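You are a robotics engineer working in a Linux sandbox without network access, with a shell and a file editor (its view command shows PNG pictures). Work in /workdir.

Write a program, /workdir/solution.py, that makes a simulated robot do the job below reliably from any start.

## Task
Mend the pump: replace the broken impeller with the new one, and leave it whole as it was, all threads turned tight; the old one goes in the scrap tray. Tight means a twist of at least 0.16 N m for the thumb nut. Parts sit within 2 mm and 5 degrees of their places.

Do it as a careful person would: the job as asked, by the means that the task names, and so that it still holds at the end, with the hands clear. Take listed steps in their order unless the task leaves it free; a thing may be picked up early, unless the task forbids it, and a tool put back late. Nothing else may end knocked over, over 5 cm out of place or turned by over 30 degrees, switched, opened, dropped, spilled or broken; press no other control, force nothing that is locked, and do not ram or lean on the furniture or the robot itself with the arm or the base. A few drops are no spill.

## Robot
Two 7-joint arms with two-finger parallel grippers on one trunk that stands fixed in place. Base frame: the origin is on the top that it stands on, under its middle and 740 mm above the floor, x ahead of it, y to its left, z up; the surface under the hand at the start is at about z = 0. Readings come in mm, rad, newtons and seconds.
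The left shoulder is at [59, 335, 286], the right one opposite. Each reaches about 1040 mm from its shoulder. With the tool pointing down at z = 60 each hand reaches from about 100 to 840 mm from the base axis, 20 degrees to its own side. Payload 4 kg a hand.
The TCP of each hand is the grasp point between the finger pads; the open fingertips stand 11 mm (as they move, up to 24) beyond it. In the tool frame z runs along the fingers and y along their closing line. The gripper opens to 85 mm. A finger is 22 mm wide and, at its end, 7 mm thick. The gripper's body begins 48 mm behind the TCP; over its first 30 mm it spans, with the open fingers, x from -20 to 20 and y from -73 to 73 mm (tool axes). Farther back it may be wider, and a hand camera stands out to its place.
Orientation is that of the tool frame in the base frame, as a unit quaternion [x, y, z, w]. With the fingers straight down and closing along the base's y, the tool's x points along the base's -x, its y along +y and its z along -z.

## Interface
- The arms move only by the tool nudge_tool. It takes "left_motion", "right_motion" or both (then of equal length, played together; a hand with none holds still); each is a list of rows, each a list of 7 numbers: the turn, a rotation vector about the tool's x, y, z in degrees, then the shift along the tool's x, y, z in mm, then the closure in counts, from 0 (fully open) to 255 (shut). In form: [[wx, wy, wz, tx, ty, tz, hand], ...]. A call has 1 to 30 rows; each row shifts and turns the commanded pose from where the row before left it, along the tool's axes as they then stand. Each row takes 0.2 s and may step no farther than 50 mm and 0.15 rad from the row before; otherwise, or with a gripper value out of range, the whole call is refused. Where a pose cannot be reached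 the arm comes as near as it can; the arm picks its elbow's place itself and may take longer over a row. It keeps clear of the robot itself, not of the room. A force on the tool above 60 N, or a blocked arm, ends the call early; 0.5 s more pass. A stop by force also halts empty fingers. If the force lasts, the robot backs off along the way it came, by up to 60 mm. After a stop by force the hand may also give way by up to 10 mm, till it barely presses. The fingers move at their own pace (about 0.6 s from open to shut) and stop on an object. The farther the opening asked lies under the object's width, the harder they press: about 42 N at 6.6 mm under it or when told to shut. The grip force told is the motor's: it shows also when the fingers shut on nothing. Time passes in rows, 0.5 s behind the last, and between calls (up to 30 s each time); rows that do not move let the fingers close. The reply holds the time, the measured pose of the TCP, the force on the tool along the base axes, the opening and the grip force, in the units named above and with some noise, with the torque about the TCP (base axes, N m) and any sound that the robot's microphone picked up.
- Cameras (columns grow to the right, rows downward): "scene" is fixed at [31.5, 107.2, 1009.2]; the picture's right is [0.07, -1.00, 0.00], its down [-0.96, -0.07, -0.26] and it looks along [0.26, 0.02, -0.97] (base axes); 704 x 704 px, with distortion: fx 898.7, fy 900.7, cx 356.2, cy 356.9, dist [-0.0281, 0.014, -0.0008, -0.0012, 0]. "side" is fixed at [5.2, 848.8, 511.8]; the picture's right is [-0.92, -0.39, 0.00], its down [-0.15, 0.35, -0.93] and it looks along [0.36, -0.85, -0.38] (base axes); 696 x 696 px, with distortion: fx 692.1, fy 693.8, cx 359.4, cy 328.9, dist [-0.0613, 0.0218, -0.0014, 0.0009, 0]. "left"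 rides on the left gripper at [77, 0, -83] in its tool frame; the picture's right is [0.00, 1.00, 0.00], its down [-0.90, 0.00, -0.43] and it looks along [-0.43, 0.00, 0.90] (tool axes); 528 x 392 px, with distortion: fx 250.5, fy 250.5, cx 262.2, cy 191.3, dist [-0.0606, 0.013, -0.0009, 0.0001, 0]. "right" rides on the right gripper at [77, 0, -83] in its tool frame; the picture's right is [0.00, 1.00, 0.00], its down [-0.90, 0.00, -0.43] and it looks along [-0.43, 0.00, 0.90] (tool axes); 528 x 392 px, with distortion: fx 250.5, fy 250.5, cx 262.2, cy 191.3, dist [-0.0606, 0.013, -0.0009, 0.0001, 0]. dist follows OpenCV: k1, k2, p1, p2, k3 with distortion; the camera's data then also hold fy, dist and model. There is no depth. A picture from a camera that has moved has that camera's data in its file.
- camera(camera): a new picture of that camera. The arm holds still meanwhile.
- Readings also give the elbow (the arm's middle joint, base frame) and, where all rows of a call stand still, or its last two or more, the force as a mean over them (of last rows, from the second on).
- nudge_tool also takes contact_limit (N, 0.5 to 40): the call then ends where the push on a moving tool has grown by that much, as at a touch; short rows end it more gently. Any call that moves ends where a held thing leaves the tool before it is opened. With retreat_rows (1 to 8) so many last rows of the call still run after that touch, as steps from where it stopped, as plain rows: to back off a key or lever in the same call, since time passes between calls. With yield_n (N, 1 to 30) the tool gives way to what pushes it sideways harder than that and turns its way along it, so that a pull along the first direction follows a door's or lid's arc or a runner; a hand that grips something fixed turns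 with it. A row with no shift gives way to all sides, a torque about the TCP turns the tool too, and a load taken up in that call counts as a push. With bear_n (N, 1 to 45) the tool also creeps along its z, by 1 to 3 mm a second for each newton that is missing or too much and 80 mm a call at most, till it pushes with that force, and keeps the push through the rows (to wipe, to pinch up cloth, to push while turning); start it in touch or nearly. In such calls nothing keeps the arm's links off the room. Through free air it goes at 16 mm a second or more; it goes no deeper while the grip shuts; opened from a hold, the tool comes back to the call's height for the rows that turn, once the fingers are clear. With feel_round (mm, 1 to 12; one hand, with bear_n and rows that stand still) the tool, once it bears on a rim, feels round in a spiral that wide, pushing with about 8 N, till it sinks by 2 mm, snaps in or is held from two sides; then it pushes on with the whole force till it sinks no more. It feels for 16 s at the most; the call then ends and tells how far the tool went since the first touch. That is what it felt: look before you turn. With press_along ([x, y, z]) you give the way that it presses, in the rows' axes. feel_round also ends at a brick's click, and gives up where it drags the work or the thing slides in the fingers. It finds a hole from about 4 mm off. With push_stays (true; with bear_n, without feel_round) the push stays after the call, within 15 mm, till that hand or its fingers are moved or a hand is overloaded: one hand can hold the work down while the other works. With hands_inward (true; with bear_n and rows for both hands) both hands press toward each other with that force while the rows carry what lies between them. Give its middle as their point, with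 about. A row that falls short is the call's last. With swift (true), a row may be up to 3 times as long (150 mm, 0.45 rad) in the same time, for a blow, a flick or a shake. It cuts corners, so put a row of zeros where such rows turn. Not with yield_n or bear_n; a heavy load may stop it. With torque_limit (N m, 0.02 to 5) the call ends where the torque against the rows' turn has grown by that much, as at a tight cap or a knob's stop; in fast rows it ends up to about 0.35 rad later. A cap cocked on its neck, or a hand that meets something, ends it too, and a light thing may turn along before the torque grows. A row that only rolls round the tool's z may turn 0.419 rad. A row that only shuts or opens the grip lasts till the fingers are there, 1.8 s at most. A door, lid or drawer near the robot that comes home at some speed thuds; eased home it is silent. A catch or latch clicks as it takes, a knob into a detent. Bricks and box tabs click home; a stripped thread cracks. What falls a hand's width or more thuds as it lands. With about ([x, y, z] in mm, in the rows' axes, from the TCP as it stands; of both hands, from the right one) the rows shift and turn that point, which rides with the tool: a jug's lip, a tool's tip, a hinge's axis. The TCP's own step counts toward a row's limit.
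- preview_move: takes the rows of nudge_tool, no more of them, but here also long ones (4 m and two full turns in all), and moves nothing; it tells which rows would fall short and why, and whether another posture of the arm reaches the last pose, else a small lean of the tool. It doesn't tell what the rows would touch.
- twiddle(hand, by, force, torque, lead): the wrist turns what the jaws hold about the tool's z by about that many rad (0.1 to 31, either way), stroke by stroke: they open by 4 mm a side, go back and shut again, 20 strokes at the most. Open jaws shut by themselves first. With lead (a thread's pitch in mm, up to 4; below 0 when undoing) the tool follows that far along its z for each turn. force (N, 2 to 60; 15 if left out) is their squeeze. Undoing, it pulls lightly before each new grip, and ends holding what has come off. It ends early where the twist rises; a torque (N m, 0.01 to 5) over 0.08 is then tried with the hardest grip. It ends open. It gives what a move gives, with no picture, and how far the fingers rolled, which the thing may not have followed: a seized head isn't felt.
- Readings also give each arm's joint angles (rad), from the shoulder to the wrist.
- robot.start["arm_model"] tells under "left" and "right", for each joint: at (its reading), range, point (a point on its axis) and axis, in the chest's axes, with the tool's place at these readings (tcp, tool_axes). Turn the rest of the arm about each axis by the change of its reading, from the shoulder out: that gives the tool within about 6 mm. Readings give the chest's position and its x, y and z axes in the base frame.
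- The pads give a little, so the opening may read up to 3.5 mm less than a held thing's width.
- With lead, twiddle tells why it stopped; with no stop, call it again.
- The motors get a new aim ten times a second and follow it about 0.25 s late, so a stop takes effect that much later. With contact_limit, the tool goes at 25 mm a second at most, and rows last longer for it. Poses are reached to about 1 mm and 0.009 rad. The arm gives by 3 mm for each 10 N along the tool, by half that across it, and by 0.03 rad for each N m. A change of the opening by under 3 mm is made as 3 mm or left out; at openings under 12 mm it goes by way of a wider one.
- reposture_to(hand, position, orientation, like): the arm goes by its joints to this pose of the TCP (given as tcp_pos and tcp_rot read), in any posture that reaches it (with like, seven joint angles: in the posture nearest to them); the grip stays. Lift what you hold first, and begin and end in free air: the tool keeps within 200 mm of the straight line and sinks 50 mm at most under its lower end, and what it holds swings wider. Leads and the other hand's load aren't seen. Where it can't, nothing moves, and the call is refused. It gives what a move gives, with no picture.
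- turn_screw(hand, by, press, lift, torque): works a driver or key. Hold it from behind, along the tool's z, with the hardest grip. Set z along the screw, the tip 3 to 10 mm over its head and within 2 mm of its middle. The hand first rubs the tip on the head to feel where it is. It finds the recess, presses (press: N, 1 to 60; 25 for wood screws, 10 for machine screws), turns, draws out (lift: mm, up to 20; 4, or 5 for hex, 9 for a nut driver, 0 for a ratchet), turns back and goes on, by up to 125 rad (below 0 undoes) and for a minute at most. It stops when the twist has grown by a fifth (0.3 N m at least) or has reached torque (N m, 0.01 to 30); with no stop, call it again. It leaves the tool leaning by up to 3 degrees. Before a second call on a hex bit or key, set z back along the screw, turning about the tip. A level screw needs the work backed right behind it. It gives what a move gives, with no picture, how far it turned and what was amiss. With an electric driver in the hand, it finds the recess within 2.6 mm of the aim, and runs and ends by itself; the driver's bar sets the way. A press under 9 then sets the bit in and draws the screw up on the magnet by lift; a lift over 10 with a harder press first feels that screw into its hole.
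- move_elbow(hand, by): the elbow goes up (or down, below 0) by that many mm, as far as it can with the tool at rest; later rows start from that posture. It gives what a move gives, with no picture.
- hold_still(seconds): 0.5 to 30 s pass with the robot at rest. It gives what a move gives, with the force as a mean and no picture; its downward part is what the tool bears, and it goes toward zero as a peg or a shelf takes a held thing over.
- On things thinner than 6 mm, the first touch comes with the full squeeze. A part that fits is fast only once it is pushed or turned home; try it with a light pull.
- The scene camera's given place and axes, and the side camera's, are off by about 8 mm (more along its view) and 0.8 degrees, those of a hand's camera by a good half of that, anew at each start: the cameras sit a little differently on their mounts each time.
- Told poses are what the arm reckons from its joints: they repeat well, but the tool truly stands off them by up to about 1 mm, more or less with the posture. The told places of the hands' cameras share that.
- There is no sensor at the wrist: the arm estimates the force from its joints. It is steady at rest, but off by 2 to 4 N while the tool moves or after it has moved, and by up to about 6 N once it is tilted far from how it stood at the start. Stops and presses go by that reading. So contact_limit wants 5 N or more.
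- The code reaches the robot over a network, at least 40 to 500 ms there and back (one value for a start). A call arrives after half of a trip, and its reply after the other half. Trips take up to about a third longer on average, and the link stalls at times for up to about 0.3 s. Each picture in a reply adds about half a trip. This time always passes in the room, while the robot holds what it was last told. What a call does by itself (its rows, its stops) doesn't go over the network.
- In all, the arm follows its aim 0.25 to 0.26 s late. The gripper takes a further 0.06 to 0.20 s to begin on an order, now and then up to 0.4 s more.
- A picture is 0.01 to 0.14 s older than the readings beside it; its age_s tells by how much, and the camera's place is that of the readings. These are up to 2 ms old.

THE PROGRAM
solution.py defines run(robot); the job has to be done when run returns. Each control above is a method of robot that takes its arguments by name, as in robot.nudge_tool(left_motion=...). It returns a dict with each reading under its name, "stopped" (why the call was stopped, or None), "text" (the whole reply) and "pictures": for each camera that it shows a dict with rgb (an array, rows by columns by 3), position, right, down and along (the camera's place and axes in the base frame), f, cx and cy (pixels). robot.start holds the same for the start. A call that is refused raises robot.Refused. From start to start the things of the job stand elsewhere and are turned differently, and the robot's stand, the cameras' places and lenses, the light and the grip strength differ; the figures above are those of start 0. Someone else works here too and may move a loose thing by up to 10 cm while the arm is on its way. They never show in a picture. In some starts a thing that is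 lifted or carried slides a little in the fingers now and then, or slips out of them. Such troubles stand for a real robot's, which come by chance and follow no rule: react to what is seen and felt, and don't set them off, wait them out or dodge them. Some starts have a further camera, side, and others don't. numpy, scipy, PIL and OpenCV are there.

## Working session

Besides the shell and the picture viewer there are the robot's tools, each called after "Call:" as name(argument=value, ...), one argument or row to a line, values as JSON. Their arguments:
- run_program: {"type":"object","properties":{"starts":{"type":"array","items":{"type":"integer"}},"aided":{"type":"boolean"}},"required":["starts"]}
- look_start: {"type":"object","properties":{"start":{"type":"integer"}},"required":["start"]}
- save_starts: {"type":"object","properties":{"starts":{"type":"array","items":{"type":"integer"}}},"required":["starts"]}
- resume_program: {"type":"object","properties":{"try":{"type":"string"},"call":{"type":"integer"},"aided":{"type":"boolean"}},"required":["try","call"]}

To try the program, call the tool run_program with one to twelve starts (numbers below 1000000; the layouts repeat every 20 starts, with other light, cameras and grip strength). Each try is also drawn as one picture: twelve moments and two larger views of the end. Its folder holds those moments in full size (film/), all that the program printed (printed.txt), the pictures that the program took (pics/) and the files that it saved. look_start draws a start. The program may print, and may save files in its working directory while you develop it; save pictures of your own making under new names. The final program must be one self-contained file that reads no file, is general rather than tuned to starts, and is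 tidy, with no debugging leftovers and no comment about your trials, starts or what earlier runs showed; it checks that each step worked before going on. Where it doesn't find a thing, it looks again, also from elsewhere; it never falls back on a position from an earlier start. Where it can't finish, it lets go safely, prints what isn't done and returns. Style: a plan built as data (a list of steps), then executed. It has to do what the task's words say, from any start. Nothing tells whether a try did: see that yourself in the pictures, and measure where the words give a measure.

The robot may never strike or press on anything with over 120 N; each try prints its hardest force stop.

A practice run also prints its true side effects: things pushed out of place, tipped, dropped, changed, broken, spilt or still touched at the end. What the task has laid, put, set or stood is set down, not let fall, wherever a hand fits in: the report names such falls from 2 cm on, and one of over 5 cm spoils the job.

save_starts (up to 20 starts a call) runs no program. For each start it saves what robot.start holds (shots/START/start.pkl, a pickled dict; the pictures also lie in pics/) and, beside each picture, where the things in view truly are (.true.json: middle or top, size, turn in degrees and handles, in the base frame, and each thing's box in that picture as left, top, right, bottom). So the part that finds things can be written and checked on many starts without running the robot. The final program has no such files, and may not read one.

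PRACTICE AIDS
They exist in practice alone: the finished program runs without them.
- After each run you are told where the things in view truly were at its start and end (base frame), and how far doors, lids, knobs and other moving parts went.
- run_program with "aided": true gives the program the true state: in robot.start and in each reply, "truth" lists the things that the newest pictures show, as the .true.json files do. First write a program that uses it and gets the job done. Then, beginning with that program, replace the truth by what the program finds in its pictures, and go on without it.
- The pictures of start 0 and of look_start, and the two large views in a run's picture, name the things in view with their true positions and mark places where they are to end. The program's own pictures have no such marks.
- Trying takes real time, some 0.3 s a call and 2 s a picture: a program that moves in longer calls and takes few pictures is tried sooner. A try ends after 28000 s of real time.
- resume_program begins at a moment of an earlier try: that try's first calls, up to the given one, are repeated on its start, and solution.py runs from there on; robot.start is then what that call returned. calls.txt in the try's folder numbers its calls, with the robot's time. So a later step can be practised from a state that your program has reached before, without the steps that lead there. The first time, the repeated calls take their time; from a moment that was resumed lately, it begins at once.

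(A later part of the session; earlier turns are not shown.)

Call:
run_program(
  starts=[284,285,286,287,288,289,290,291,292,293,294,295],
)

```text
start 284: the program ran to its end; ended at 1769 s after 846 calls; force stops 0; side effects: none; picture: runs/071_start284/film.png
truly, at the start (base frame, mm): pump motor middle [202.0, -82.0, 61.0], turned -121.0 degrees; new impeller middle [361.0, -227.0, 8.0], turned -19.0 degrees; pump housing middle [193.0, -96.0, 97.0], turned -121.0 degrees; clamp ring middle [208.0, -72.0, 116.0], turned -121.0 degrees; lock cap middle [202.0, -82.0, 94.0], turned -121.0 degrees; thumb nut middle [226.0, -127.0, 123.0], turned -121.0 degrees; thumb nut middle [228.0, -39.0, 123.0], turned -121.0 degrees; thumb nut middle [151.0, -81.0, 123.0], turned -121.0 degrees; broken impeller middle [202.0, -82.0, 79.0], turned -121.0 degrees; scrap tray top [191.0, 122.0, 4.0], turned -85.0 degrees; pump leaflet middle [589.0, 140.0, 133.0], turned -90.0 degrees; crown middle [415.0, 190.0, 9.0], turned -90.0 degrees; wheel stand middle [531.0, -410.0, 50.0], turned 0.0 degrees; wheel disc middle [290.0, -395.0, 16.0], turned 14.0 degrees; pointer post middle [450.0, -530.0, 30.0], turned 0.0 degrees; prize wheel leaflet middle [675.0, -187.0, 133.0], turned 0.0 degrees
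truly, at the end (base frame, mm): pump motor middle [202.0, -82.0, 61.0], turned -122.0 degrees; new impeller middle [202.0, -82.0, 79.0], turned -3.0 degrees; pump housing middle [194.0, -96.0, 96.0], turned -122.0 degrees; clamp ring middle [208.0, -72.0, 116.0], turned -122.0 degrees; lock cap middle [202.0, -82.0, 94.0], turned -123.0 degrees; thumb nut middle [226.0, -127.0, 123.0], turned 41.0 degrees; thumb nut middle [229.0, -39.0, 123.0], turned 54.0 degrees; thumb nut middle [151.0, -80.0, 123.0], turned 50.0 degrees; broken impeller middle [190.0, 123.0, 12.0], turned -90.0 degrees; scrap tray top [191.0, 122.0, 4.0], turned -85.0 degrees; scrap tray middle [191.0, 122.0, 11.0], turned -85.0 degrees; small tier middle [310.0, 195.0, 12.0], turned -90.0 degrees; fountain base middle [338.0, 490.0, 40.0], turned -90.0 degrees; auger middle [230.0, 640.0, 79.0], turned -70.0 degrees; switch knob middle [220.0, 215.0, 9.0], turned -20.0 degrees; crown middle [415.0, 190.0, 9.0], turned -90.0 degrees
Could not put on the housing: the fingers are empty
The pump is mended.

start 285: the program ran to its end; ended at 1793 s after 853 calls; force stops 0; side effects: none; picture: runs/071_start285/film.png
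truly, at the start (base frame, mm): pump motor middle [205.0, -52.0, 61.0], turned -125.0 degrees; new impeller middle [364.0, 153.0, 8.0], turned 129.0 degrees; coin trap middle [205.0, -52.0, 86.0], turned -125.0 degrees; pump housing middle [195.0, -66.0, 97.0], turned -125.0 degrees; clamp ring middle [211.0, -43.0, 116.0], turned -125.0 degrees; lock cap middle [205.0, -52.0, 94.0], turned -125.0 degrees; thumb nut middle [226.0, -99.0, 123.0], turned -125.0 degrees; thumb nut middle [234.0, -11.0, 123.0], turned -125.0 degrees; thumb nut middle [154.0, -47.0, 123.0], turned -125.0 degrees; broken impeller middle [205.0, -52.0, 79.0], turned -125.0 degrees; scrap tray top [242.0, 147.0, 4.0], turned -17.0 degrees; wheel stand middle [531.0, -310.0, 50.0], turned 0.0 degrees; pointer post middle [450.0, -430.0, 30.0], turned 0.0 degrees; prize wheel leaflet middle [675.0, -87.0, 133.0], turned 0.0 degrees; pointer nut middle [580.0, -430.0, 10.0], turned 0.0 degrees; wheel disc middle [290.0, -295.0, 16.0], turned 14.0 degrees
truly, at the end (base frame, mm): pump motor middle [206.0, -54.0, 61.0], turned -125.0 degrees; new impeller middle [206.0, -53.0, 79.0], turned 113.0 degrees; coin trap middle [206.0, -53.0, 86.0], turned -125.0 degrees; pump housing middle [197.0, -66.0, 96.0], turned -125.0 degrees; clamp ring middle [213.0, -44.0, 116.0], turned -125.0 degrees; lock cap middle [206.0, -54.0, 94.0], turned -126.0 degrees; thumb nut middle [227.0, -100.0, 123.0], turned 30.0 degrees; thumb nut middle [235.0, -12.0, 123.0], turned 37.0 degrees; thumb nut middle [155.0, -49.0, 123.0], turned 52.0 degrees; broken impeller middle [241.0, 148.0, 12.0], turned -75.0 degrees; scrap tray top [242.0, 147.0, 4.0], turned -17.0 degrees; scrap tray middle [242.0, 147.0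, 11.0], turned -17.0 degrees; medium tier middle [253.0, 420.0, 13.0], turned -90.0 degrees; wheel disc middle [290.0, -295.0, 16.0], turned 14.0 degrees; large tier middle [400.0, 410.0, 13.0], turned -90.0 degrees; fountain base middle [338.0, 590.0, 40.0], turned -90.0 degrees
Could not unscrew thumb nut 1: the fingers are empty
Could not put on the lock cap: the lock cap sticks on the pump
The pump is mended.

start 286: the program ran to its end; ended at 1707 s after 825 calls; force stops 0; side effects: none; picture: runs/071_start286/film.png
truly, at the start (base frame, mm): pump motor middle [171.0, -6.0, 61.0], turned -120.0 degrees; new impeller middle [312.0, -222.0, 8.0], turned 69.0 degrees; pump housing middle [162.0, -20.0, 97.0], turned -120.0 degrees; clamp ring middle [176.0, 4.0, 116.0], turned -120.0 degrees; lock cap middle [171.0, -6.0, 94.0], turned -120.0 degrees; thumb nut middle [196.0, -50.0, 123.0], turned -120.0 degrees; thumb nut middle [196.0, 38.0, 123.0], turned -120.0 degrees; thumb nut middle [120.0, -6.0, 123.0], turned -120.0 degrees; broken impeller middle [171.0, -6.0, 79.0], turned -120.0 degrees; scrap tray top [351.0, 55.0, 4.0], turned 81.0 degrees; pump leaflet middle [589.0, 140.0, 133.0], turned -90.0 degrees; prize wheel leaflet middle [675.0, -187.0, 133.0], turned 0.0 degrees; crown middle [415.0, 190.0, 9.0], turned -90.0 degrees; small tier middle [310.0, 195.0, 12.0], turned -90.0 degrees; large tier middle [400.0, 310.0, 13.0], turned -90.0 degrees; scrap tray middle [351.0, 55.0, 11.0], turned 81.0 degrees
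truly, at the end (base frame, mm): pump motor middle [168.0, -4.0, 61.0], turned -119.0 degrees; new impeller middle [167.0, -4.0, 79.0], turned 121.0 degrees; pump housing middle [159.0, -18.0, 96.0], turned -119.0 degrees; clamp ring middle [173.0, 6.0, 116.0], turned -119.0 degrees; lock cap middle [168.0, -4.0, 94.0], turned -119.0 degrees; thumb nut middle [194.0, -48.0, 123.0], turned 36.0 degrees; thumb nut middle [193.0, 40.0, 123.0], turned 55.0 degrees; thumb nut middle [117.0, -5.0, 123.0], turned 67.0 degrees; broken impeller middle [351.0, 56.0, 12.0], turned -120.0 degrees; scrap tray top [351.0, 55.0, 4.0], turned 81.0 degrees; scrap tray middle [351.0, 55.0, 11.0], turned 81.0 degrees; small tier middle [310.0, 195.0, 12.0], turned -90.0 degrees; fountain base middle [338.0, 490.0, 40.0], turned -90.0 degrees; auger middle [230.0, 640.0, 79.0], turned -70.0 degrees; switch knob middle [220.0, 215.0, 9.0], turned -20.0 degrees; crown middle [415.0, 190.0, 9.0], turned -90.0 degrees
The pump is mended.

start 287: the program ran to its end; ended at 1941 s after 927 calls; force stops 0; side effects: none; picture: runs/071_start287/film.png
truly, at the start (base frame, mm): pump motor middle [187.0, -55.0, 61.0], turned -85.0 degrees; new impeller middle [264.0, -204.0, 8.0], turned 101.0 degrees; coin trap middle [187.0, -55.0, 86.0], turned -85.0 degrees; pump housing middle [189.0, -72.0, 97.0], turned -85.0 degrees; clamp ring middle [186.0, -44.0, 116.0], turned -85.0 degrees; lock cap middle [187.0, -55.0, 94.0], turned -85.0 degrees; thumb nut middle [234.0, -77.0, 123.0], turned -85.0 degrees; thumb nut middle [183.0, -5.0, 123.0], turned -85.0 degrees; thumb nut middle [146.0, -85.0, 123.0], turned -85.0 degrees; broken impeller middle [187.0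, -55.0, 79.0], turned -85.0 degrees; scrap tray top [345.0, 28.0, 4.0], turned -90.0 degrees; pump leaflet middle [589.0, 140.0, 133.0], turned -90.0 degrees; wheel stand middle [531.0, -410.0, 50.0], turned 0.0 degrees; prize wheel leaflet middle [675.0, -187.0, 133.0], turned 0.0 degrees; crown middle [415.0, 190.0, 9.0], turned -90.0 degrees; pointer post middle [450.0, -530.0, 30.0], turned 0.0 degrees
truly, at the end (base frame, mm): pump motor middle [187.0, -54.0, 61.0], turned -84.0 degrees; new impeller middle [187.0, -54.0, 79.0], turned 96.0 degrees; pump housing middle [189.0, -70.0, 96.0], turned -84.0 degrees; clamp ring middle [186.0, -43.0, 116.0], turned -84.0 degrees; lock cap middle [187.0, -54.0, 94.0], turned -83.0 degrees; thumb nut middle [234.0, -75.0, 123.0], turned 58.0 degrees; thumb nut middle [182.0, -3.0, 123.0], turned 28.0 degrees; thumb nut middle [146.0, -84.0, 123.0], turned 82.0 degrees; broken impeller middle [344.0, 29.0, 12.0], turned -120.0 degrees; scrap tray top [345.0, 28.0, 4.0], turned -90.0 degrees; scrap tray middle [345.0, 28.0, 11.0], turned -90.0 degrees; small tier middle [310.0, 195.0, 12.0], turned -90.0 degrees; fountain base middle [338.0, 490.0, 40.0], turned -90.0 degrees; switch knob middle [220.0, 215.0, 9.0], turned -20.0 degrees; crown middle [415.0, 190.0, 9.0], turned -90.0 degrees; medium tier middle [253.0, 320.0, 13.0], turned -90.0 degrees
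Could not screw on thumb nut 2: the fingers are empty
The pump is mended.

start 288: the program ran to its end; ended at 1939 s after 883 calls; force stops 0; side effects: none; picture: runs/071_start288/film.png
truly, at the start (base frame, mm): pump motor middle [227.0, -105.0, 61.0], turned -99.0 degrees; new impeller middle [385.0, -158.0, 8.0], turned -17.0 degrees; pump housing middle [224.0, -122.0, 97.0], turned -99.0 degrees; clamp ring middle [228.0, -94.0, 116.0], turned -99.0 degrees; lock cap middle [227.0, -105.0, 94.0], turned -99.0 degrees; thumb nut middle [266.0, -137.0, 123.0], turned -99.0 degrees; thumb nut middle [235.0, -55.0, 123.0], turned -99.0 degrees; thumb nut middle [179.0, -124.0, 123.0], turned -99.0 degrees; broken impeller middle [227.0, -105.0, 79.0], turned -99.0 degrees; scrap tray top [268.0, 78.0, 4.0], turned -96.0 degrees; wheel stand middle [531.0, -410.0, 50.0], turned 0.0 degrees; pointer post middle [450.0, -530.0, 30.0], turned 0.0 degrees; pointer nut middle [580.0, -530.0, 10.0], turned 0.0 degrees; pump leaflet middle [589.0, 140.0, 133.0], turned -90.0 degrees; wheel disc middle [290.0, -395.0, 16.0], turned 14.0 degrees; pointer middle [325.0, -530.0, 5.0], turned 6.0 degrees
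truly, at the end (base frame, mm): pump motor middle [227.0, -104.0, 61.0], turned -99.0 degrees; new impeller middle [227.0, -104.0, 79.0], turned -41.0 degrees; pump housing middle [224.0, -120.0, 96.0], turned -99.0 degrees; clamp ring middle [228.0, -92.0, 116.0], turned -99.0 degrees; lock cap middle [227.0, -104.0, 94.0], turned -114.0 degrees; thumb nut middle [266.0, -136.0, 123.0], turned 35.0 degrees; thumb nut middle [235.0, -54.0, 123.0], turned 71.0 degrees; thumb nut middle [179.0, -122.0, 123.0], turned 105.0 degrees; broken impeller middle [267.0, 79.0, 12.0], turned -106.0 degrees; scrap tray top [268.0, 78.0, 4.0], turned -96.0 degrees; scrap tray middle [268.0, 78.0, 11.0], turned -96.0 degrees; small tier middle [310.0, 195.0, 12.0], turned -90.0 degrees; fountain base middle [338.0, 490.0, 40.0], turned -90.0 degrees; switch knob middle [220.0, 215.0, 9.0], turned -20.0 degrees; auger middle [230.0, 640.0, 79.0], turned -70.0 degrees; crown middle [415.0, 190.0, 9.0], turned -90.0 degrees
Could not unscrew thumb nut 3: the fingers are empty
The pump is mended.

start 289: the program ran to its end; ended at 1721 s after 823 calls; force stops 0; side effects: none; picture: runs/071_start289/film.png
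truly, at the start (base frame, mm): pump motor middle [245.0, 5.0, 61.0], turned -93.0 degrees; new impeller middle [281.0, -181.0, 8.0], turned -164.0 degrees; pump housing middle [244.0, -11.0, 97.0], turned -93.0 degrees; clamp ring middle [246.0, 17.0, 116.0], turned -93.0 degrees; lock cap middle [245.0, 5.0, 94.0], turned -93.0 degrees; thumb nut middle [287.0, -23.0, 123.0], turned -93.0 degrees; thumb nut middle [248.0, 56.0, 123.0], turned -93.0 degrees; thumb nut middle [199.0, -18.0, 123.0], turned -93.0 degrees; broken impeller middle [245.0, 5.0, 79.0], turned -93.0 degrees; scrap tray top [182.0, 157.0, 4.0], turned -96.0 degrees; pump leaflet middle [589.0, 190.0, 133.0], turned -90.0 degrees; crown middle [415.0, 240.0, 9.0], turned -90.0 degrees; large tier middle [400.0, 360.0, 13.0], turned -90.0 degrees; prize wheel leaflet middle [675.0, -137.0, 133.0], turned 0.0 degrees; small tier middle [310.0, 245.0, 12.0], turned -90.0 degrees; wheel stand middle [531.0, -360.0, 50.0], turned 0.0 degrees
truly, at the end (base frame, mm): pump motor middle [246.0, 6.0, 61.0], turned -94.0 degrees; new impeller middle [246.0, 6.0, 79.0], turned -152.0 degrees; pump housing middle [245.0, -9.0, 96.0], turned -93.0 degrees; clamp ring middle [246.0, 18.0, 116.0], turned -94.0 degrees; lock cap middle [246.0, 6.0, 94.0], turned -93.0 degrees; thumb nut middle [288.0, -22.0, 123.0], turned 54.0 degrees; thumb nut middle [249.0, 57.0, 123.0], turned 74.0 degrees; thumb nut middle [200.0, -16.0, 123.0], turned 87.0 degrees; broken impeller middle [182.0, 157.0, 12.0], turned -106.0 degrees; scrap tray top [182.0, 157.0, 4.0], turned -96.0 degrees; scrap tray middle [182.0, 157.0, 11.0], turned -96.0 degrees; medium tier middle [253.0, 370.0, 13.0], turned -90.0 degrees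; fountain base middle [338.0, 540.0, 40.0], turned -90.0 degrees; small tier middle [310.0, 245.0, 12.0], turned -90.0 degrees; auger middle [230.0, 690.0, 79.0], turned -70.0 degrees; large tier middle [400.0, 360.0, 13.0], turned -90.0 degrees
The pump is mended.

start 290: the program ran to its end; ended at 1828 s after 843 calls; force stops 0; side effects: none; picture: runs/071_start290/film.png
truly, at the start (base frame, mm): pump motor middle [282.0, -60.0, 61.0], turned -78.0 degrees; new impeller middle [142.0, -153.0, 8.0], turned 59.0 degrees; coin trap middle [282.0, -60.0, 86.0], turned -78.0 degrees; pump housing middle [285.0, -76.0, 97.0], turned -78.0 degrees; clamp ring middle [279.0, -49.0, 116.0], turned -78.0 degrees; lock cap middle [282.0, -60.0, 94.0], turned -78.0 degrees; thumb nut middle [330.0, -76.0, 123.0], turned -78.0 degrees; thumb nut middle [271.0, -10.0, 123.0], turned -78.0 degrees; thumb nut middle [244.0, -94.0, 123.0], turned -78.0 degrees; broken impeller middle [282.0, -60.0, 79.0], turned -78.0 degrees; scrap tray top [255.0, 100.0, 4.0], turned -90.0 degrees; pump leaflet middle [589.0, 140.0, 133.0], turned -90.0 degrees; crown middle [415.0, 190.0, 9.0], turned -90.0 degrees; small tier middle [310.0, 195.0, 12.0], turned -90.0 degrees; wheel stand middle [531.0, -410.0, 50.0], turned 0.0 degrees; scrap tray middle [255.0, 100.0, 11.0], turned -90.0 degrees
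truly, at the end (base frame, mm): pump motor middle [283.0, -61.0, 61.0], turned -78.0 degrees; new impeller middle [283.0, -61.0, 79.0], turned 41.0 degrees; pump housing middle [287.0, -76.0, 96.0], turned -78.0 degrees; clamp ring middle [281.0, -49.0, 116.0], turned -78.0 degrees; lock cap middle [283.0, -61.0, 94.0], turned -92.0 degrees; thumb nut middle [331.0, -76.0, 123.0], turned 78.0 degrees; thumb nut middle [272.0, -11.0, 123.0], turned 96.0 degrees; thumb nut middle [245.0, -95.0, 123.0], turned 84.0 degrees; broken impeller middle [255.0, 99.0, 12.0], turned -105.0 degrees; scrap tray top [255.0, 100.0, 4.0], turned -90.0 degrees; scrap tray middle [255.0, 100.0, 11.0], turned -90.0 degrees; small tier middle [310.0, 195.0, 12.0], turned -90.0 degrees; fountain base middle [338.0, 490.0, 40.0], turned -90.0 degrees; auger middle [230.0, 640.0, 79.0], turned -70.0 degrees; switch knob middle [220.0, 215.0, 9.0], turned -20.0 degrees; crown middle [415.0, 190.0, 9.0], turned -90.0 degrees
The pump is mended.

start 291: the program ran to its end; ended at 2138 s after 936 calls; force stops 0; side effects: none; picture: runs/071_start291/film.png
truly, at the start (base frame, mm): pump motor middle [367.0, -189.0, 61.0], turned -90.0 degrees; new impeller middle [116.0, -210.0, 8.0], turned -139.0 degrees; coin trap middle [367.0, -189.0, 86.0], turned -90.0 degrees; pump housing middle [367.0, -206.0, 97.0], turned -90.0 degrees; clamp ring middle [367.0, -178.0, 116.0], turned -90.0 degrees; lock cap middle [367.0, -189.0, 94.0], turned -90.0 degrees; thumb nut middle [411.0, -215.0, 123.0], turned -90.0 degrees; thumb nut middle [367.0, -138.0, 123.0], turned -90.0 degrees; thumb nut middle [323.0, -214.0, 123.0], turned -90.0 degrees; broken impeller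 middle [367.0, -189.0, 79.0], turned -90.0 degrees; scrap tray top [146.0, -77.0, 4.0], turned -138.0 degrees; pump leaflet middle [589.0, 90.0, 133.0], turned -90.0 degrees; pointer post middle [450.0, -580.0, 30.0], turned 0.0 degrees; prize wheel leaflet middle [675.0, -236.0, 133.0], turned 0.0 degrees; wheel stand middle [531.0, -460.0, 50.0], turned 0.0 degrees; wheel disc middle [290.0, -445.0, 16.0], turned 14.0 degrees
truly, at the end (base frame, mm): pump motor middle [373.0, -190.0, 61.0], turned -91.0 degrees; new impeller middle [373.0, -191.0, 79.0], turned -151.0 degrees; coin trap middle [373.0, -191.0, 86.0], turned -91.0 degrees; pump housing middle [372.0, -207.0, 96.0], turned -91.0 degrees; clamp ring middle [373.0, -179.0, 116.0], turned -91.0 degrees; lock cap middle [373.0, -190.0, 94.0], turned -76.0 degrees; thumb nut middle [417.0, -217.0, 123.0], turned 41.0 degrees; thumb nut middle [374.0, -139.0, 123.0], turned 94.0 degrees; thumb nut middle [328.0, -215.0, 123.0], turned 53.0 degrees; broken impeller middle [147.0, -77.0, 12.0], turned -15.0 degrees; scrap tray top [146.0, -77.0, 4.0], turned -138.0 degrees; scrap tray middle [146.0, -77.0, 11.0], turned -138.0 degrees; small tier middle [310.0, 145.0, 12.0], turned -90.0 degrees; switch knob middle [220.0, 165.0, 9.0], turned -20.0 degrees; crown middle [415.0, 140.0, 9.0], turned -90.0 degrees; fountain base middle [337.0, 440.0, 40.0], turned -90.0 degrees
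The pump is mended.

start 292: the program ran to its end; ended at 1823 s after 889 calls; force stops 0; side effects: none; picture: runs/071_start292/film.png
truly, at the start (base frame, mm): pump motor middle [364.0, -69.0, 61.0], turned -91.0 degrees; new impeller middle [182.0, -3.0, 8.0], turned 6.0 degrees; coin trap middle [364.0, -69.0, 86.0], turned -91.0 degrees; pump housing middle [364.0, -85.0, 97.0], turned -91.0 degrees; clamp ring middle [364.0, -57.0, 116.0], turned -91.0 degrees; lock cap middle [364.0, -69.0, 94.0], turned -91.0 degrees; thumb nut middle [408.0, -95.0, 123.0], turned -91.0 degrees; thumb nut middle [364.0, -18.0, 123.0], turned -91.0 degrees; thumb nut middle [319.0, -94.0, 123.0], turned -91.0 degrees; broken impeller middle [364.0, -69.0, 79.0], turned -91.0 degrees; scrap tray top [193.0, 115.0, 4.0], turned -107.0 degrees; prize wheel leaflet middle [675.0, -187.0, 133.0], turned 0.0 degrees; wheel stand middle [531.0, -410.0, 50.0], turned 0.0 degrees; pump leaflet middle [589.0, 140.0, 133.0], turned -90.0 degrees; crown middle [415.0, 190.0, 9.0], turned -90.0 degrees; small tier middle [310.0, 195.0, 12.0], turned -90.0 degrees
truly, at the end (base frame, mm): pump motor middle [362.0, -66.0, 61.0], turned -89.0 degrees; new impeller middle [362.0, -66.0, 79.0], turned -29.0 degrees; coin trap middle [362.0, -66.0, 86.0], turned -88.0 degrees; pump housing middle [362.0, -83.0, 96.0], turned -89.0 degrees; clamp ring middle [362.0, -55.0, 116.0], turned -88.0 degrees; lock cap middle [362.0, -66.0, 94.0], turned -104.0 degrees; thumb nut middle [406.0, -91.0, 123.0], turned 46.0 degrees; thumb nut middle [361.0, -15.0, 123.0], turned 103.0 degrees; thumb nut middle [318.0, -93.0, 123.0], turned 87.0 degrees; broken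 impeller middle [193.0, 117.0, 12.0], turned -120.0 degrees; scrap tray top [194.0, 115.0, 4.0], turned -107.0 degrees; scrap tray middle [194.0, 115.0, 11.0], turned -107.0 degrees; small tier middle [310.0, 195.0, 12.0], turned -90.0 degrees; fountain base middle [338.0, 490.0, 40.0], turned -90.0 degrees; auger middle [230.0, 640.0, 79.0], turned -70.0 degrees; switch knob middle [220.0, 215.0, 9.0], turned -20.0 degrees
The pump is mended.

start 293: the program ran to its end; ended at 1868 s after 896 calls; force stops 0; side effects: none; picture: runs/071_start293/film.png
truly, at the start (base frame, mm): pump motor middle [355.0, 46.0, 61.0], turned -94.0 degrees; new impeller middle [389.0, -127.0, 8.0], turned 38.0 degrees; coin trap middle [355.0, 46.0, 86.0], turned -94.0 degrees; pump housing middle [354.0, 30.0, 97.0], turned -94.0 degrees; clamp ring middle [356.0, 58.0, 116.0], turned -94.0 degrees; lock cap middle [355.0, 46.0, 94.0], turned -94.0 degrees; thumb nut middle [397.0, 18.0, 123.0], turned -94.0 degrees; thumb nut middle [359.0, 97.0, 123.0], turned -94.0 degrees; thumb nut middle [309.0, 24.0, 123.0], turned -94.0 degrees; broken impeller middle [355.0, 46.0, 79.0], turned -94.0 degrees; scrap tray top [145.0, 36.0, 4.0], turned -109.0 degrees; pump leaflet middle [589.0, 140.0, 133.0], turned -90.0 degrees; crown middle [415.0, 190.0, 9.0], turned -90.0 degrees; small tier middle [310.0, 195.0, 12.0], turned -90.0 degrees; large tier middle [400.0, 310.0, 13.0], turned -90.0 degrees; switch knob middle [220.0, 215.0, 9.0], turned -20.0 degrees
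truly, at the end (base frame, mm): pump motor middle [356.0, 46.0, 61.0], turned -95.0 degrees; new impeller middle [356.0, 46.0, 79.0], turned 25.0 degrees; coin trap middle [357.0, 46.0, 86.0], turned -97.0 degrees; pump housing middle [355.0, 30.0, 96.0], turned -94.0 degrees; clamp ring middle [357.0, 58.0, 116.0], turned -95.0 degrees; lock cap middle [356.0, 46.0, 94.0], turned -95.0 degrees; thumb nut middle [398.0, 17.0, 123.0], turned 61.0 degrees; thumb nut middle [360.0, 97.0, 123.0], turned 75.0 degrees; thumb nut middle [310.0, 24.0, 123.0], turned 74.0 degrees; broken impeller middle [146.0, 36.0, 12.0], turned -165.0 degrees; scrap tray top [145.0, 36.0, 4.0], turned -109.0 degrees; scrap tray middle [145.0, 36.0, 11.0], turned -109.0 degrees; small tier middle [310.0, 195.0, 12.0], turned -90.0 degrees; fountain base middle [337.0, 490.0, 40.0], turned -90.0 degrees; switch knob middle [220.0, 215.0, 9.0], turned -20.0 degrees; crown middle [415.0, 190.0, 9.0], turned -90.0 degrees
Could not put on the clamp ring: the fingers are empty
The pump is mended.

start 294: the program ran to its end; ended at 1999 s after 834 calls; force stops 0; side effects: none; picture: runs/071_start294/film.png
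truly, at the start (base frame, mm): pump motor middle [187.0, -25.0, 61.0], turned -89.0 degrees; new impeller middle [388.0, -111.0, 8.0], turned 61.0 degrees; pump housing middle [187.0, -42.0, 97.0], turned -89.0 degrees; clamp ring middle [187.0, -14.0, 116.0], turned -89.0 degrees; lock cap middle [187.0, -25.0, 94.0], turned -89.0 degrees; thumb nut middle [232.0, -50.0, 123.0], turned -89.0 degrees; thumb nut middle [186.0, 25.0, 123.0], turned -89.0 degrees; thumb nut middle [143.0, -52.0, 123.0], turned -89.0 degrees; broken impeller middle [187.0, -25.0, 79.0], turned -89.0 degrees; scrap tray top [352.0, 125.0, 4.0], turned -61.0 degrees; pump leaflet middle [589.0, 190.0, 133.0], turned -90.0 degrees; crown middle [415.0, 240.0, 9.0], turned -90.0 degrees; scrap tray middle [352.0, 125.0, 11.0], turned -61.0 degrees; small tier middle [310.0, 245.0, 12.0], turned -90.0 degrees; large tier middle [400.0, 360.0, 13.0], turned -90.0 degrees; prize wheel leaflet middle [675.0, -137.0, 133.0], turned 0.0 degrees
truly, at the end (base frame, mm): pump motor middle [187.0, -27.0, 61.0], turned -89.0 degrees; new impeller middle [187.0, -27.0, 79.0], turned 31.0 degrees; pump housing middle [188.0, -44.0, 96.0], turned -89.0 degrees; clamp ring middle [187.0, -16.0, 116.0], turned -89.0 degrees; lock cap middle [187.0, -27.0, 94.0], turned -75.0 degrees; thumb nut middle [232.0, -52.0, 123.0], turned 57.0 degrees; thumb nut middle [187.0, 24.0, 123.0], turned 92.0 degrees; thumb nut middle [144.0, -53.0, 123.0], turned 82.0 degrees; broken impeller middle [352.0, 126.0, 12.0], turned -120.0 degrees; scrap tray top [352.0, 125.0, 4.0], turned -61.0 degrees; scrap tray middle [352.0, 125.0, 11.0], turned -61.0 degrees; fountain base middle [338.0, 540.0, 40.0], turned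 -90.0 degrees; medium tier middle [253.0, 370.0, 13.0], turned -90.0 degrees; small tier middle [310.0, 245.0, 12.0], turned -90.0 degrees; large tier middle [400.0, 360.0, 13.0], turned -90.0 degrees; switch knob middle [220.0, 265.0, 9.0], turned -20.0 degrees
Could not take off the housing: the fingers are empty
The pump is mended.

start 295: the program ran to its end; ended at 1842 s after 981 calls; force stops 0; side effects: none; picture: runs/071_start295/film.png
truly, at the start (base frame, mm): pump motor middle [324.0, -104.0, 61.0], turned -94.0 degrees; new impeller middle [159.0, 8.0, 8.0], turned -111.0 degrees; coin trap middle [324.0, -104.0, 86.0], turned -94.0 degrees; pump housing middle [323.0, -120.0, 97.0], turned -94.0 degrees; clamp ring middle [325.0, -92.0, 116.0], turned -94.0 degrees; lock cap middle [324.0, -104.0, 94.0], turned -94.0 degrees; thumb nut middle [366.0, -132.0, 123.0], turned -94.0 degrees; thumb nut middle [327.0, -53.0, 123.0], turned -94.0 degrees; thumb nut middle [278.0, -126.0, 123.0], turned -94.0 degrees; broken impeller middle [324.0, -104.0, 79.0], turned -94.0 degrees; scrap tray top [189.0, 121.0, 4.0], turned -111.0 degrees; pump leaflet middle [589.0, 140.0, 133.0], turned -90.0 degrees; wheel disc middle [290.0, -395.0, 16.0], turned 14.0 degrees; crown middle [415.0, 190.0, 9.0], turned -90.0 degrees; wheel stand middle [531.0, -410.0, 50.0], turned 0.0 degrees; pointer post middle [450.0, -530.0, 30.0], turned 0.0 degrees
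truly, at the end (base frame, mm): pump motor middle [324.0, -103.0, 61.0], turned -95.0 degrees; new impeller middle [324.0, -103.0, 79.0], turned -94.0 degrees; coin trap middle [324.0, -102.0, 86.0], turned -94.0 degrees; pump housing middle [323.0, -119.0, 96.0], turned -94.0 degrees; clamp ring middle [325.0, -91.0, 116.0], turned -95.0 degrees; lock cap middle [324.0, -103.0, 94.0], turned -94.0 degrees; thumb nut middle [366.0, -132.0, 123.0], turned 59.0 degrees; thumb nut middle [328.0, -52.0, 123.0], turned 68.0 degrees; thumb nut middle [278.0, -125.0, 123.0], turned 82.0 degrees; broken impeller middle [188.0, 121.0, 12.0], turned -120.0 degrees; scrap tray top [189.0, 121.0, 4.0], turned -111.0 degrees; scrap tray middle [189.0, 121.0, 11.0], turned -111.0 degrees; small tier middle [310.0, 195.0, 12.0], turned -90.0 degrees; fountain base middle [337.0, 490.0, 40.0], turned -90.0 degrees; switch knob middle [220.0, 215.0, 9.0], turned -20.0 degrees; auger middle [230.0, 640.0, 79.0], turned -70.0 degrees
Could not put on the clamp ring: the clamp ring does not go in
The pump is mended.
```

View /workdir/runs/071_start285/film.png

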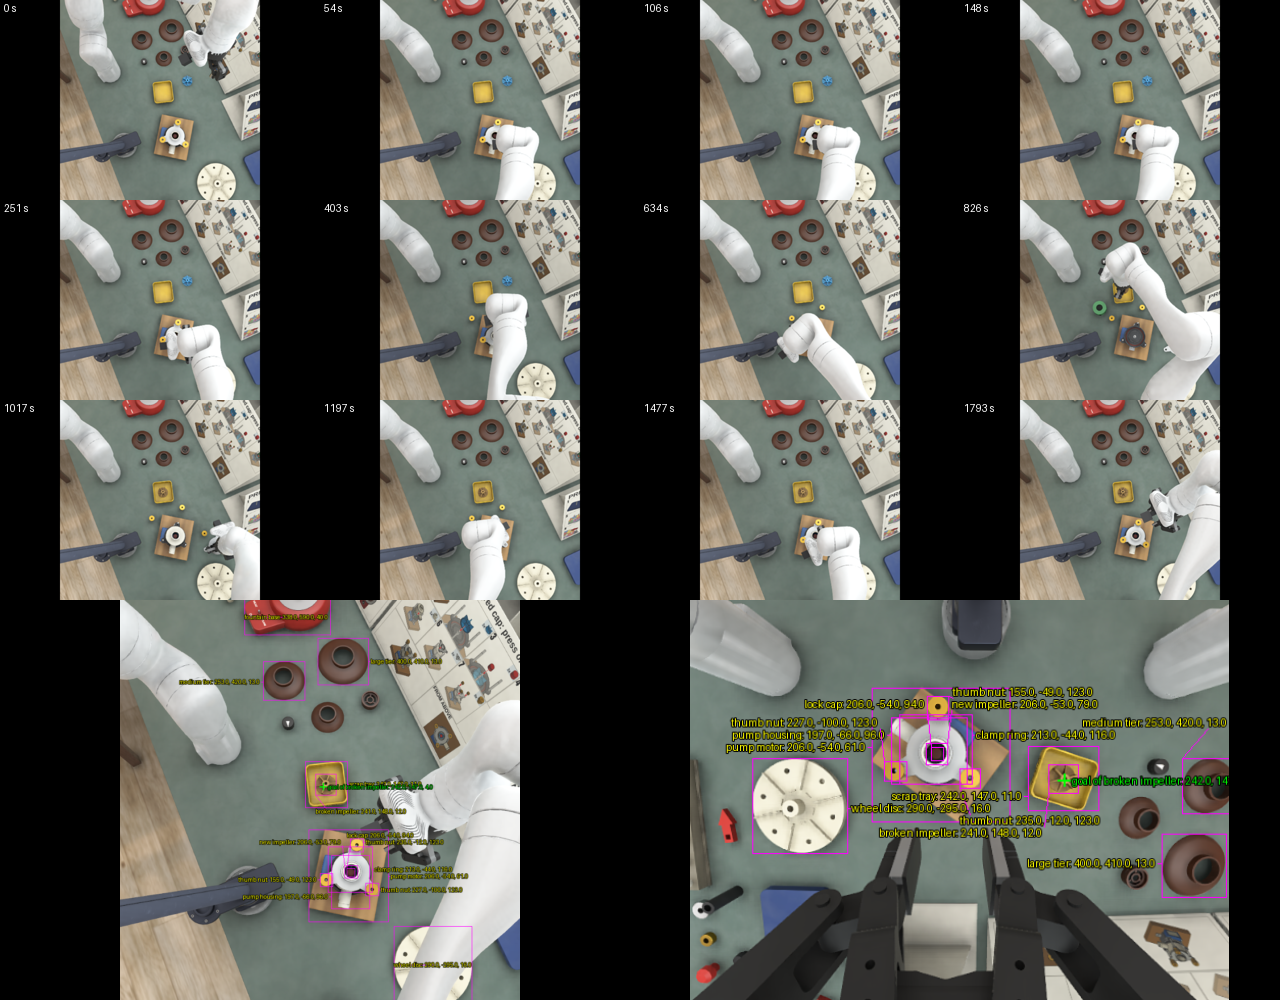

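View /workdir/runs/071_start287/film.png

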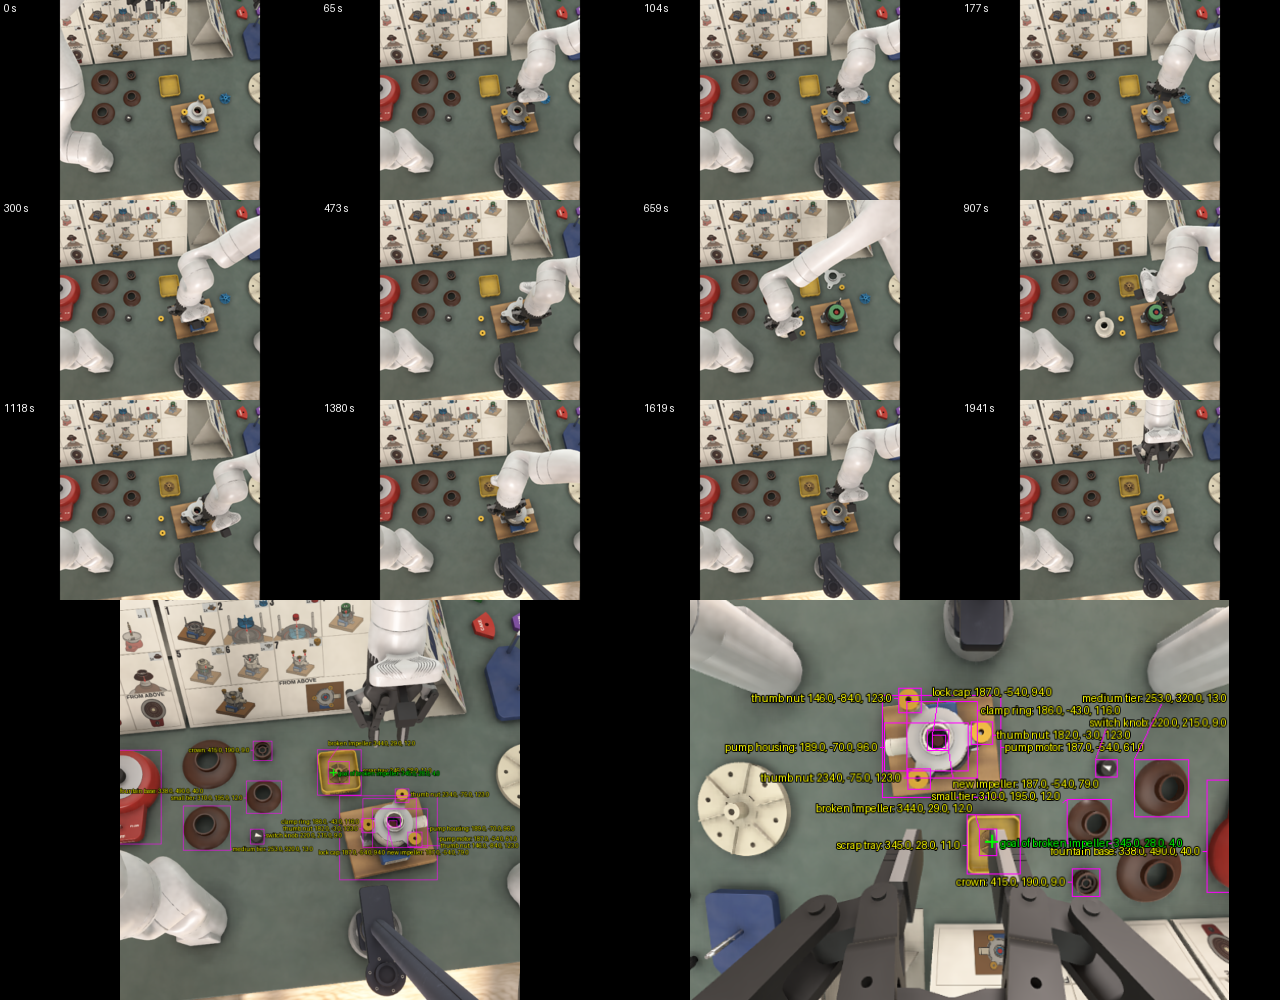

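```bash
cd /workdir && for s in 284 285 287 288 293 294 295; do echo == $s; cat runs/071_start$s/printed.txt; grep -n -i -E "thud|crack|left the|leaves" runs/071_start$s/calls.txt | head -5; done; head -5 runs/071_start284/calls.txt; ls runs/071_start284 runs/071_start284/film
```

```text
== 284
Could not put on the housing: the fingers are empty
The pump is mended.
== 285
Could not unscrew thumb nut 1: the fingers are empty
Could not put on the lock cap: the lock cap sticks on the pump
The pump is mended.
== 287
Could not screw on thumb nut 2: the fingers are empty
The pump is mended.
== 288
Could not unscrew thumb nut 3: the fingers are empty
The pump is mended.
== 293
Could not put on the clamp ring: the fingers are empty
The pump is mended.
== 294
Could not take off the housing: the fingers are empty
The pump is mended.
== 295
Could not put on the clamp ring: the clamp ring does not go in
The pump is mended.
1 4.4 s nudge_tool
2 6.3 s nudge_tool
3 7.1 s nudge_tool
4 12.4 s reposture_to
5 15.8 s nudge_tool
runs/071_start284:
calls.txt
film
film.png
pics
printed.txt
solution.py

runs/071_start284/film:
00_0s.png
01_52s.png
02_104s.png
03_151s.png
04_257s.png
05_404s.png
06_627s.png
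07_817s.png
08_1008s.png
09_1183s.png
10_1464s.png
11_1769s.png
```

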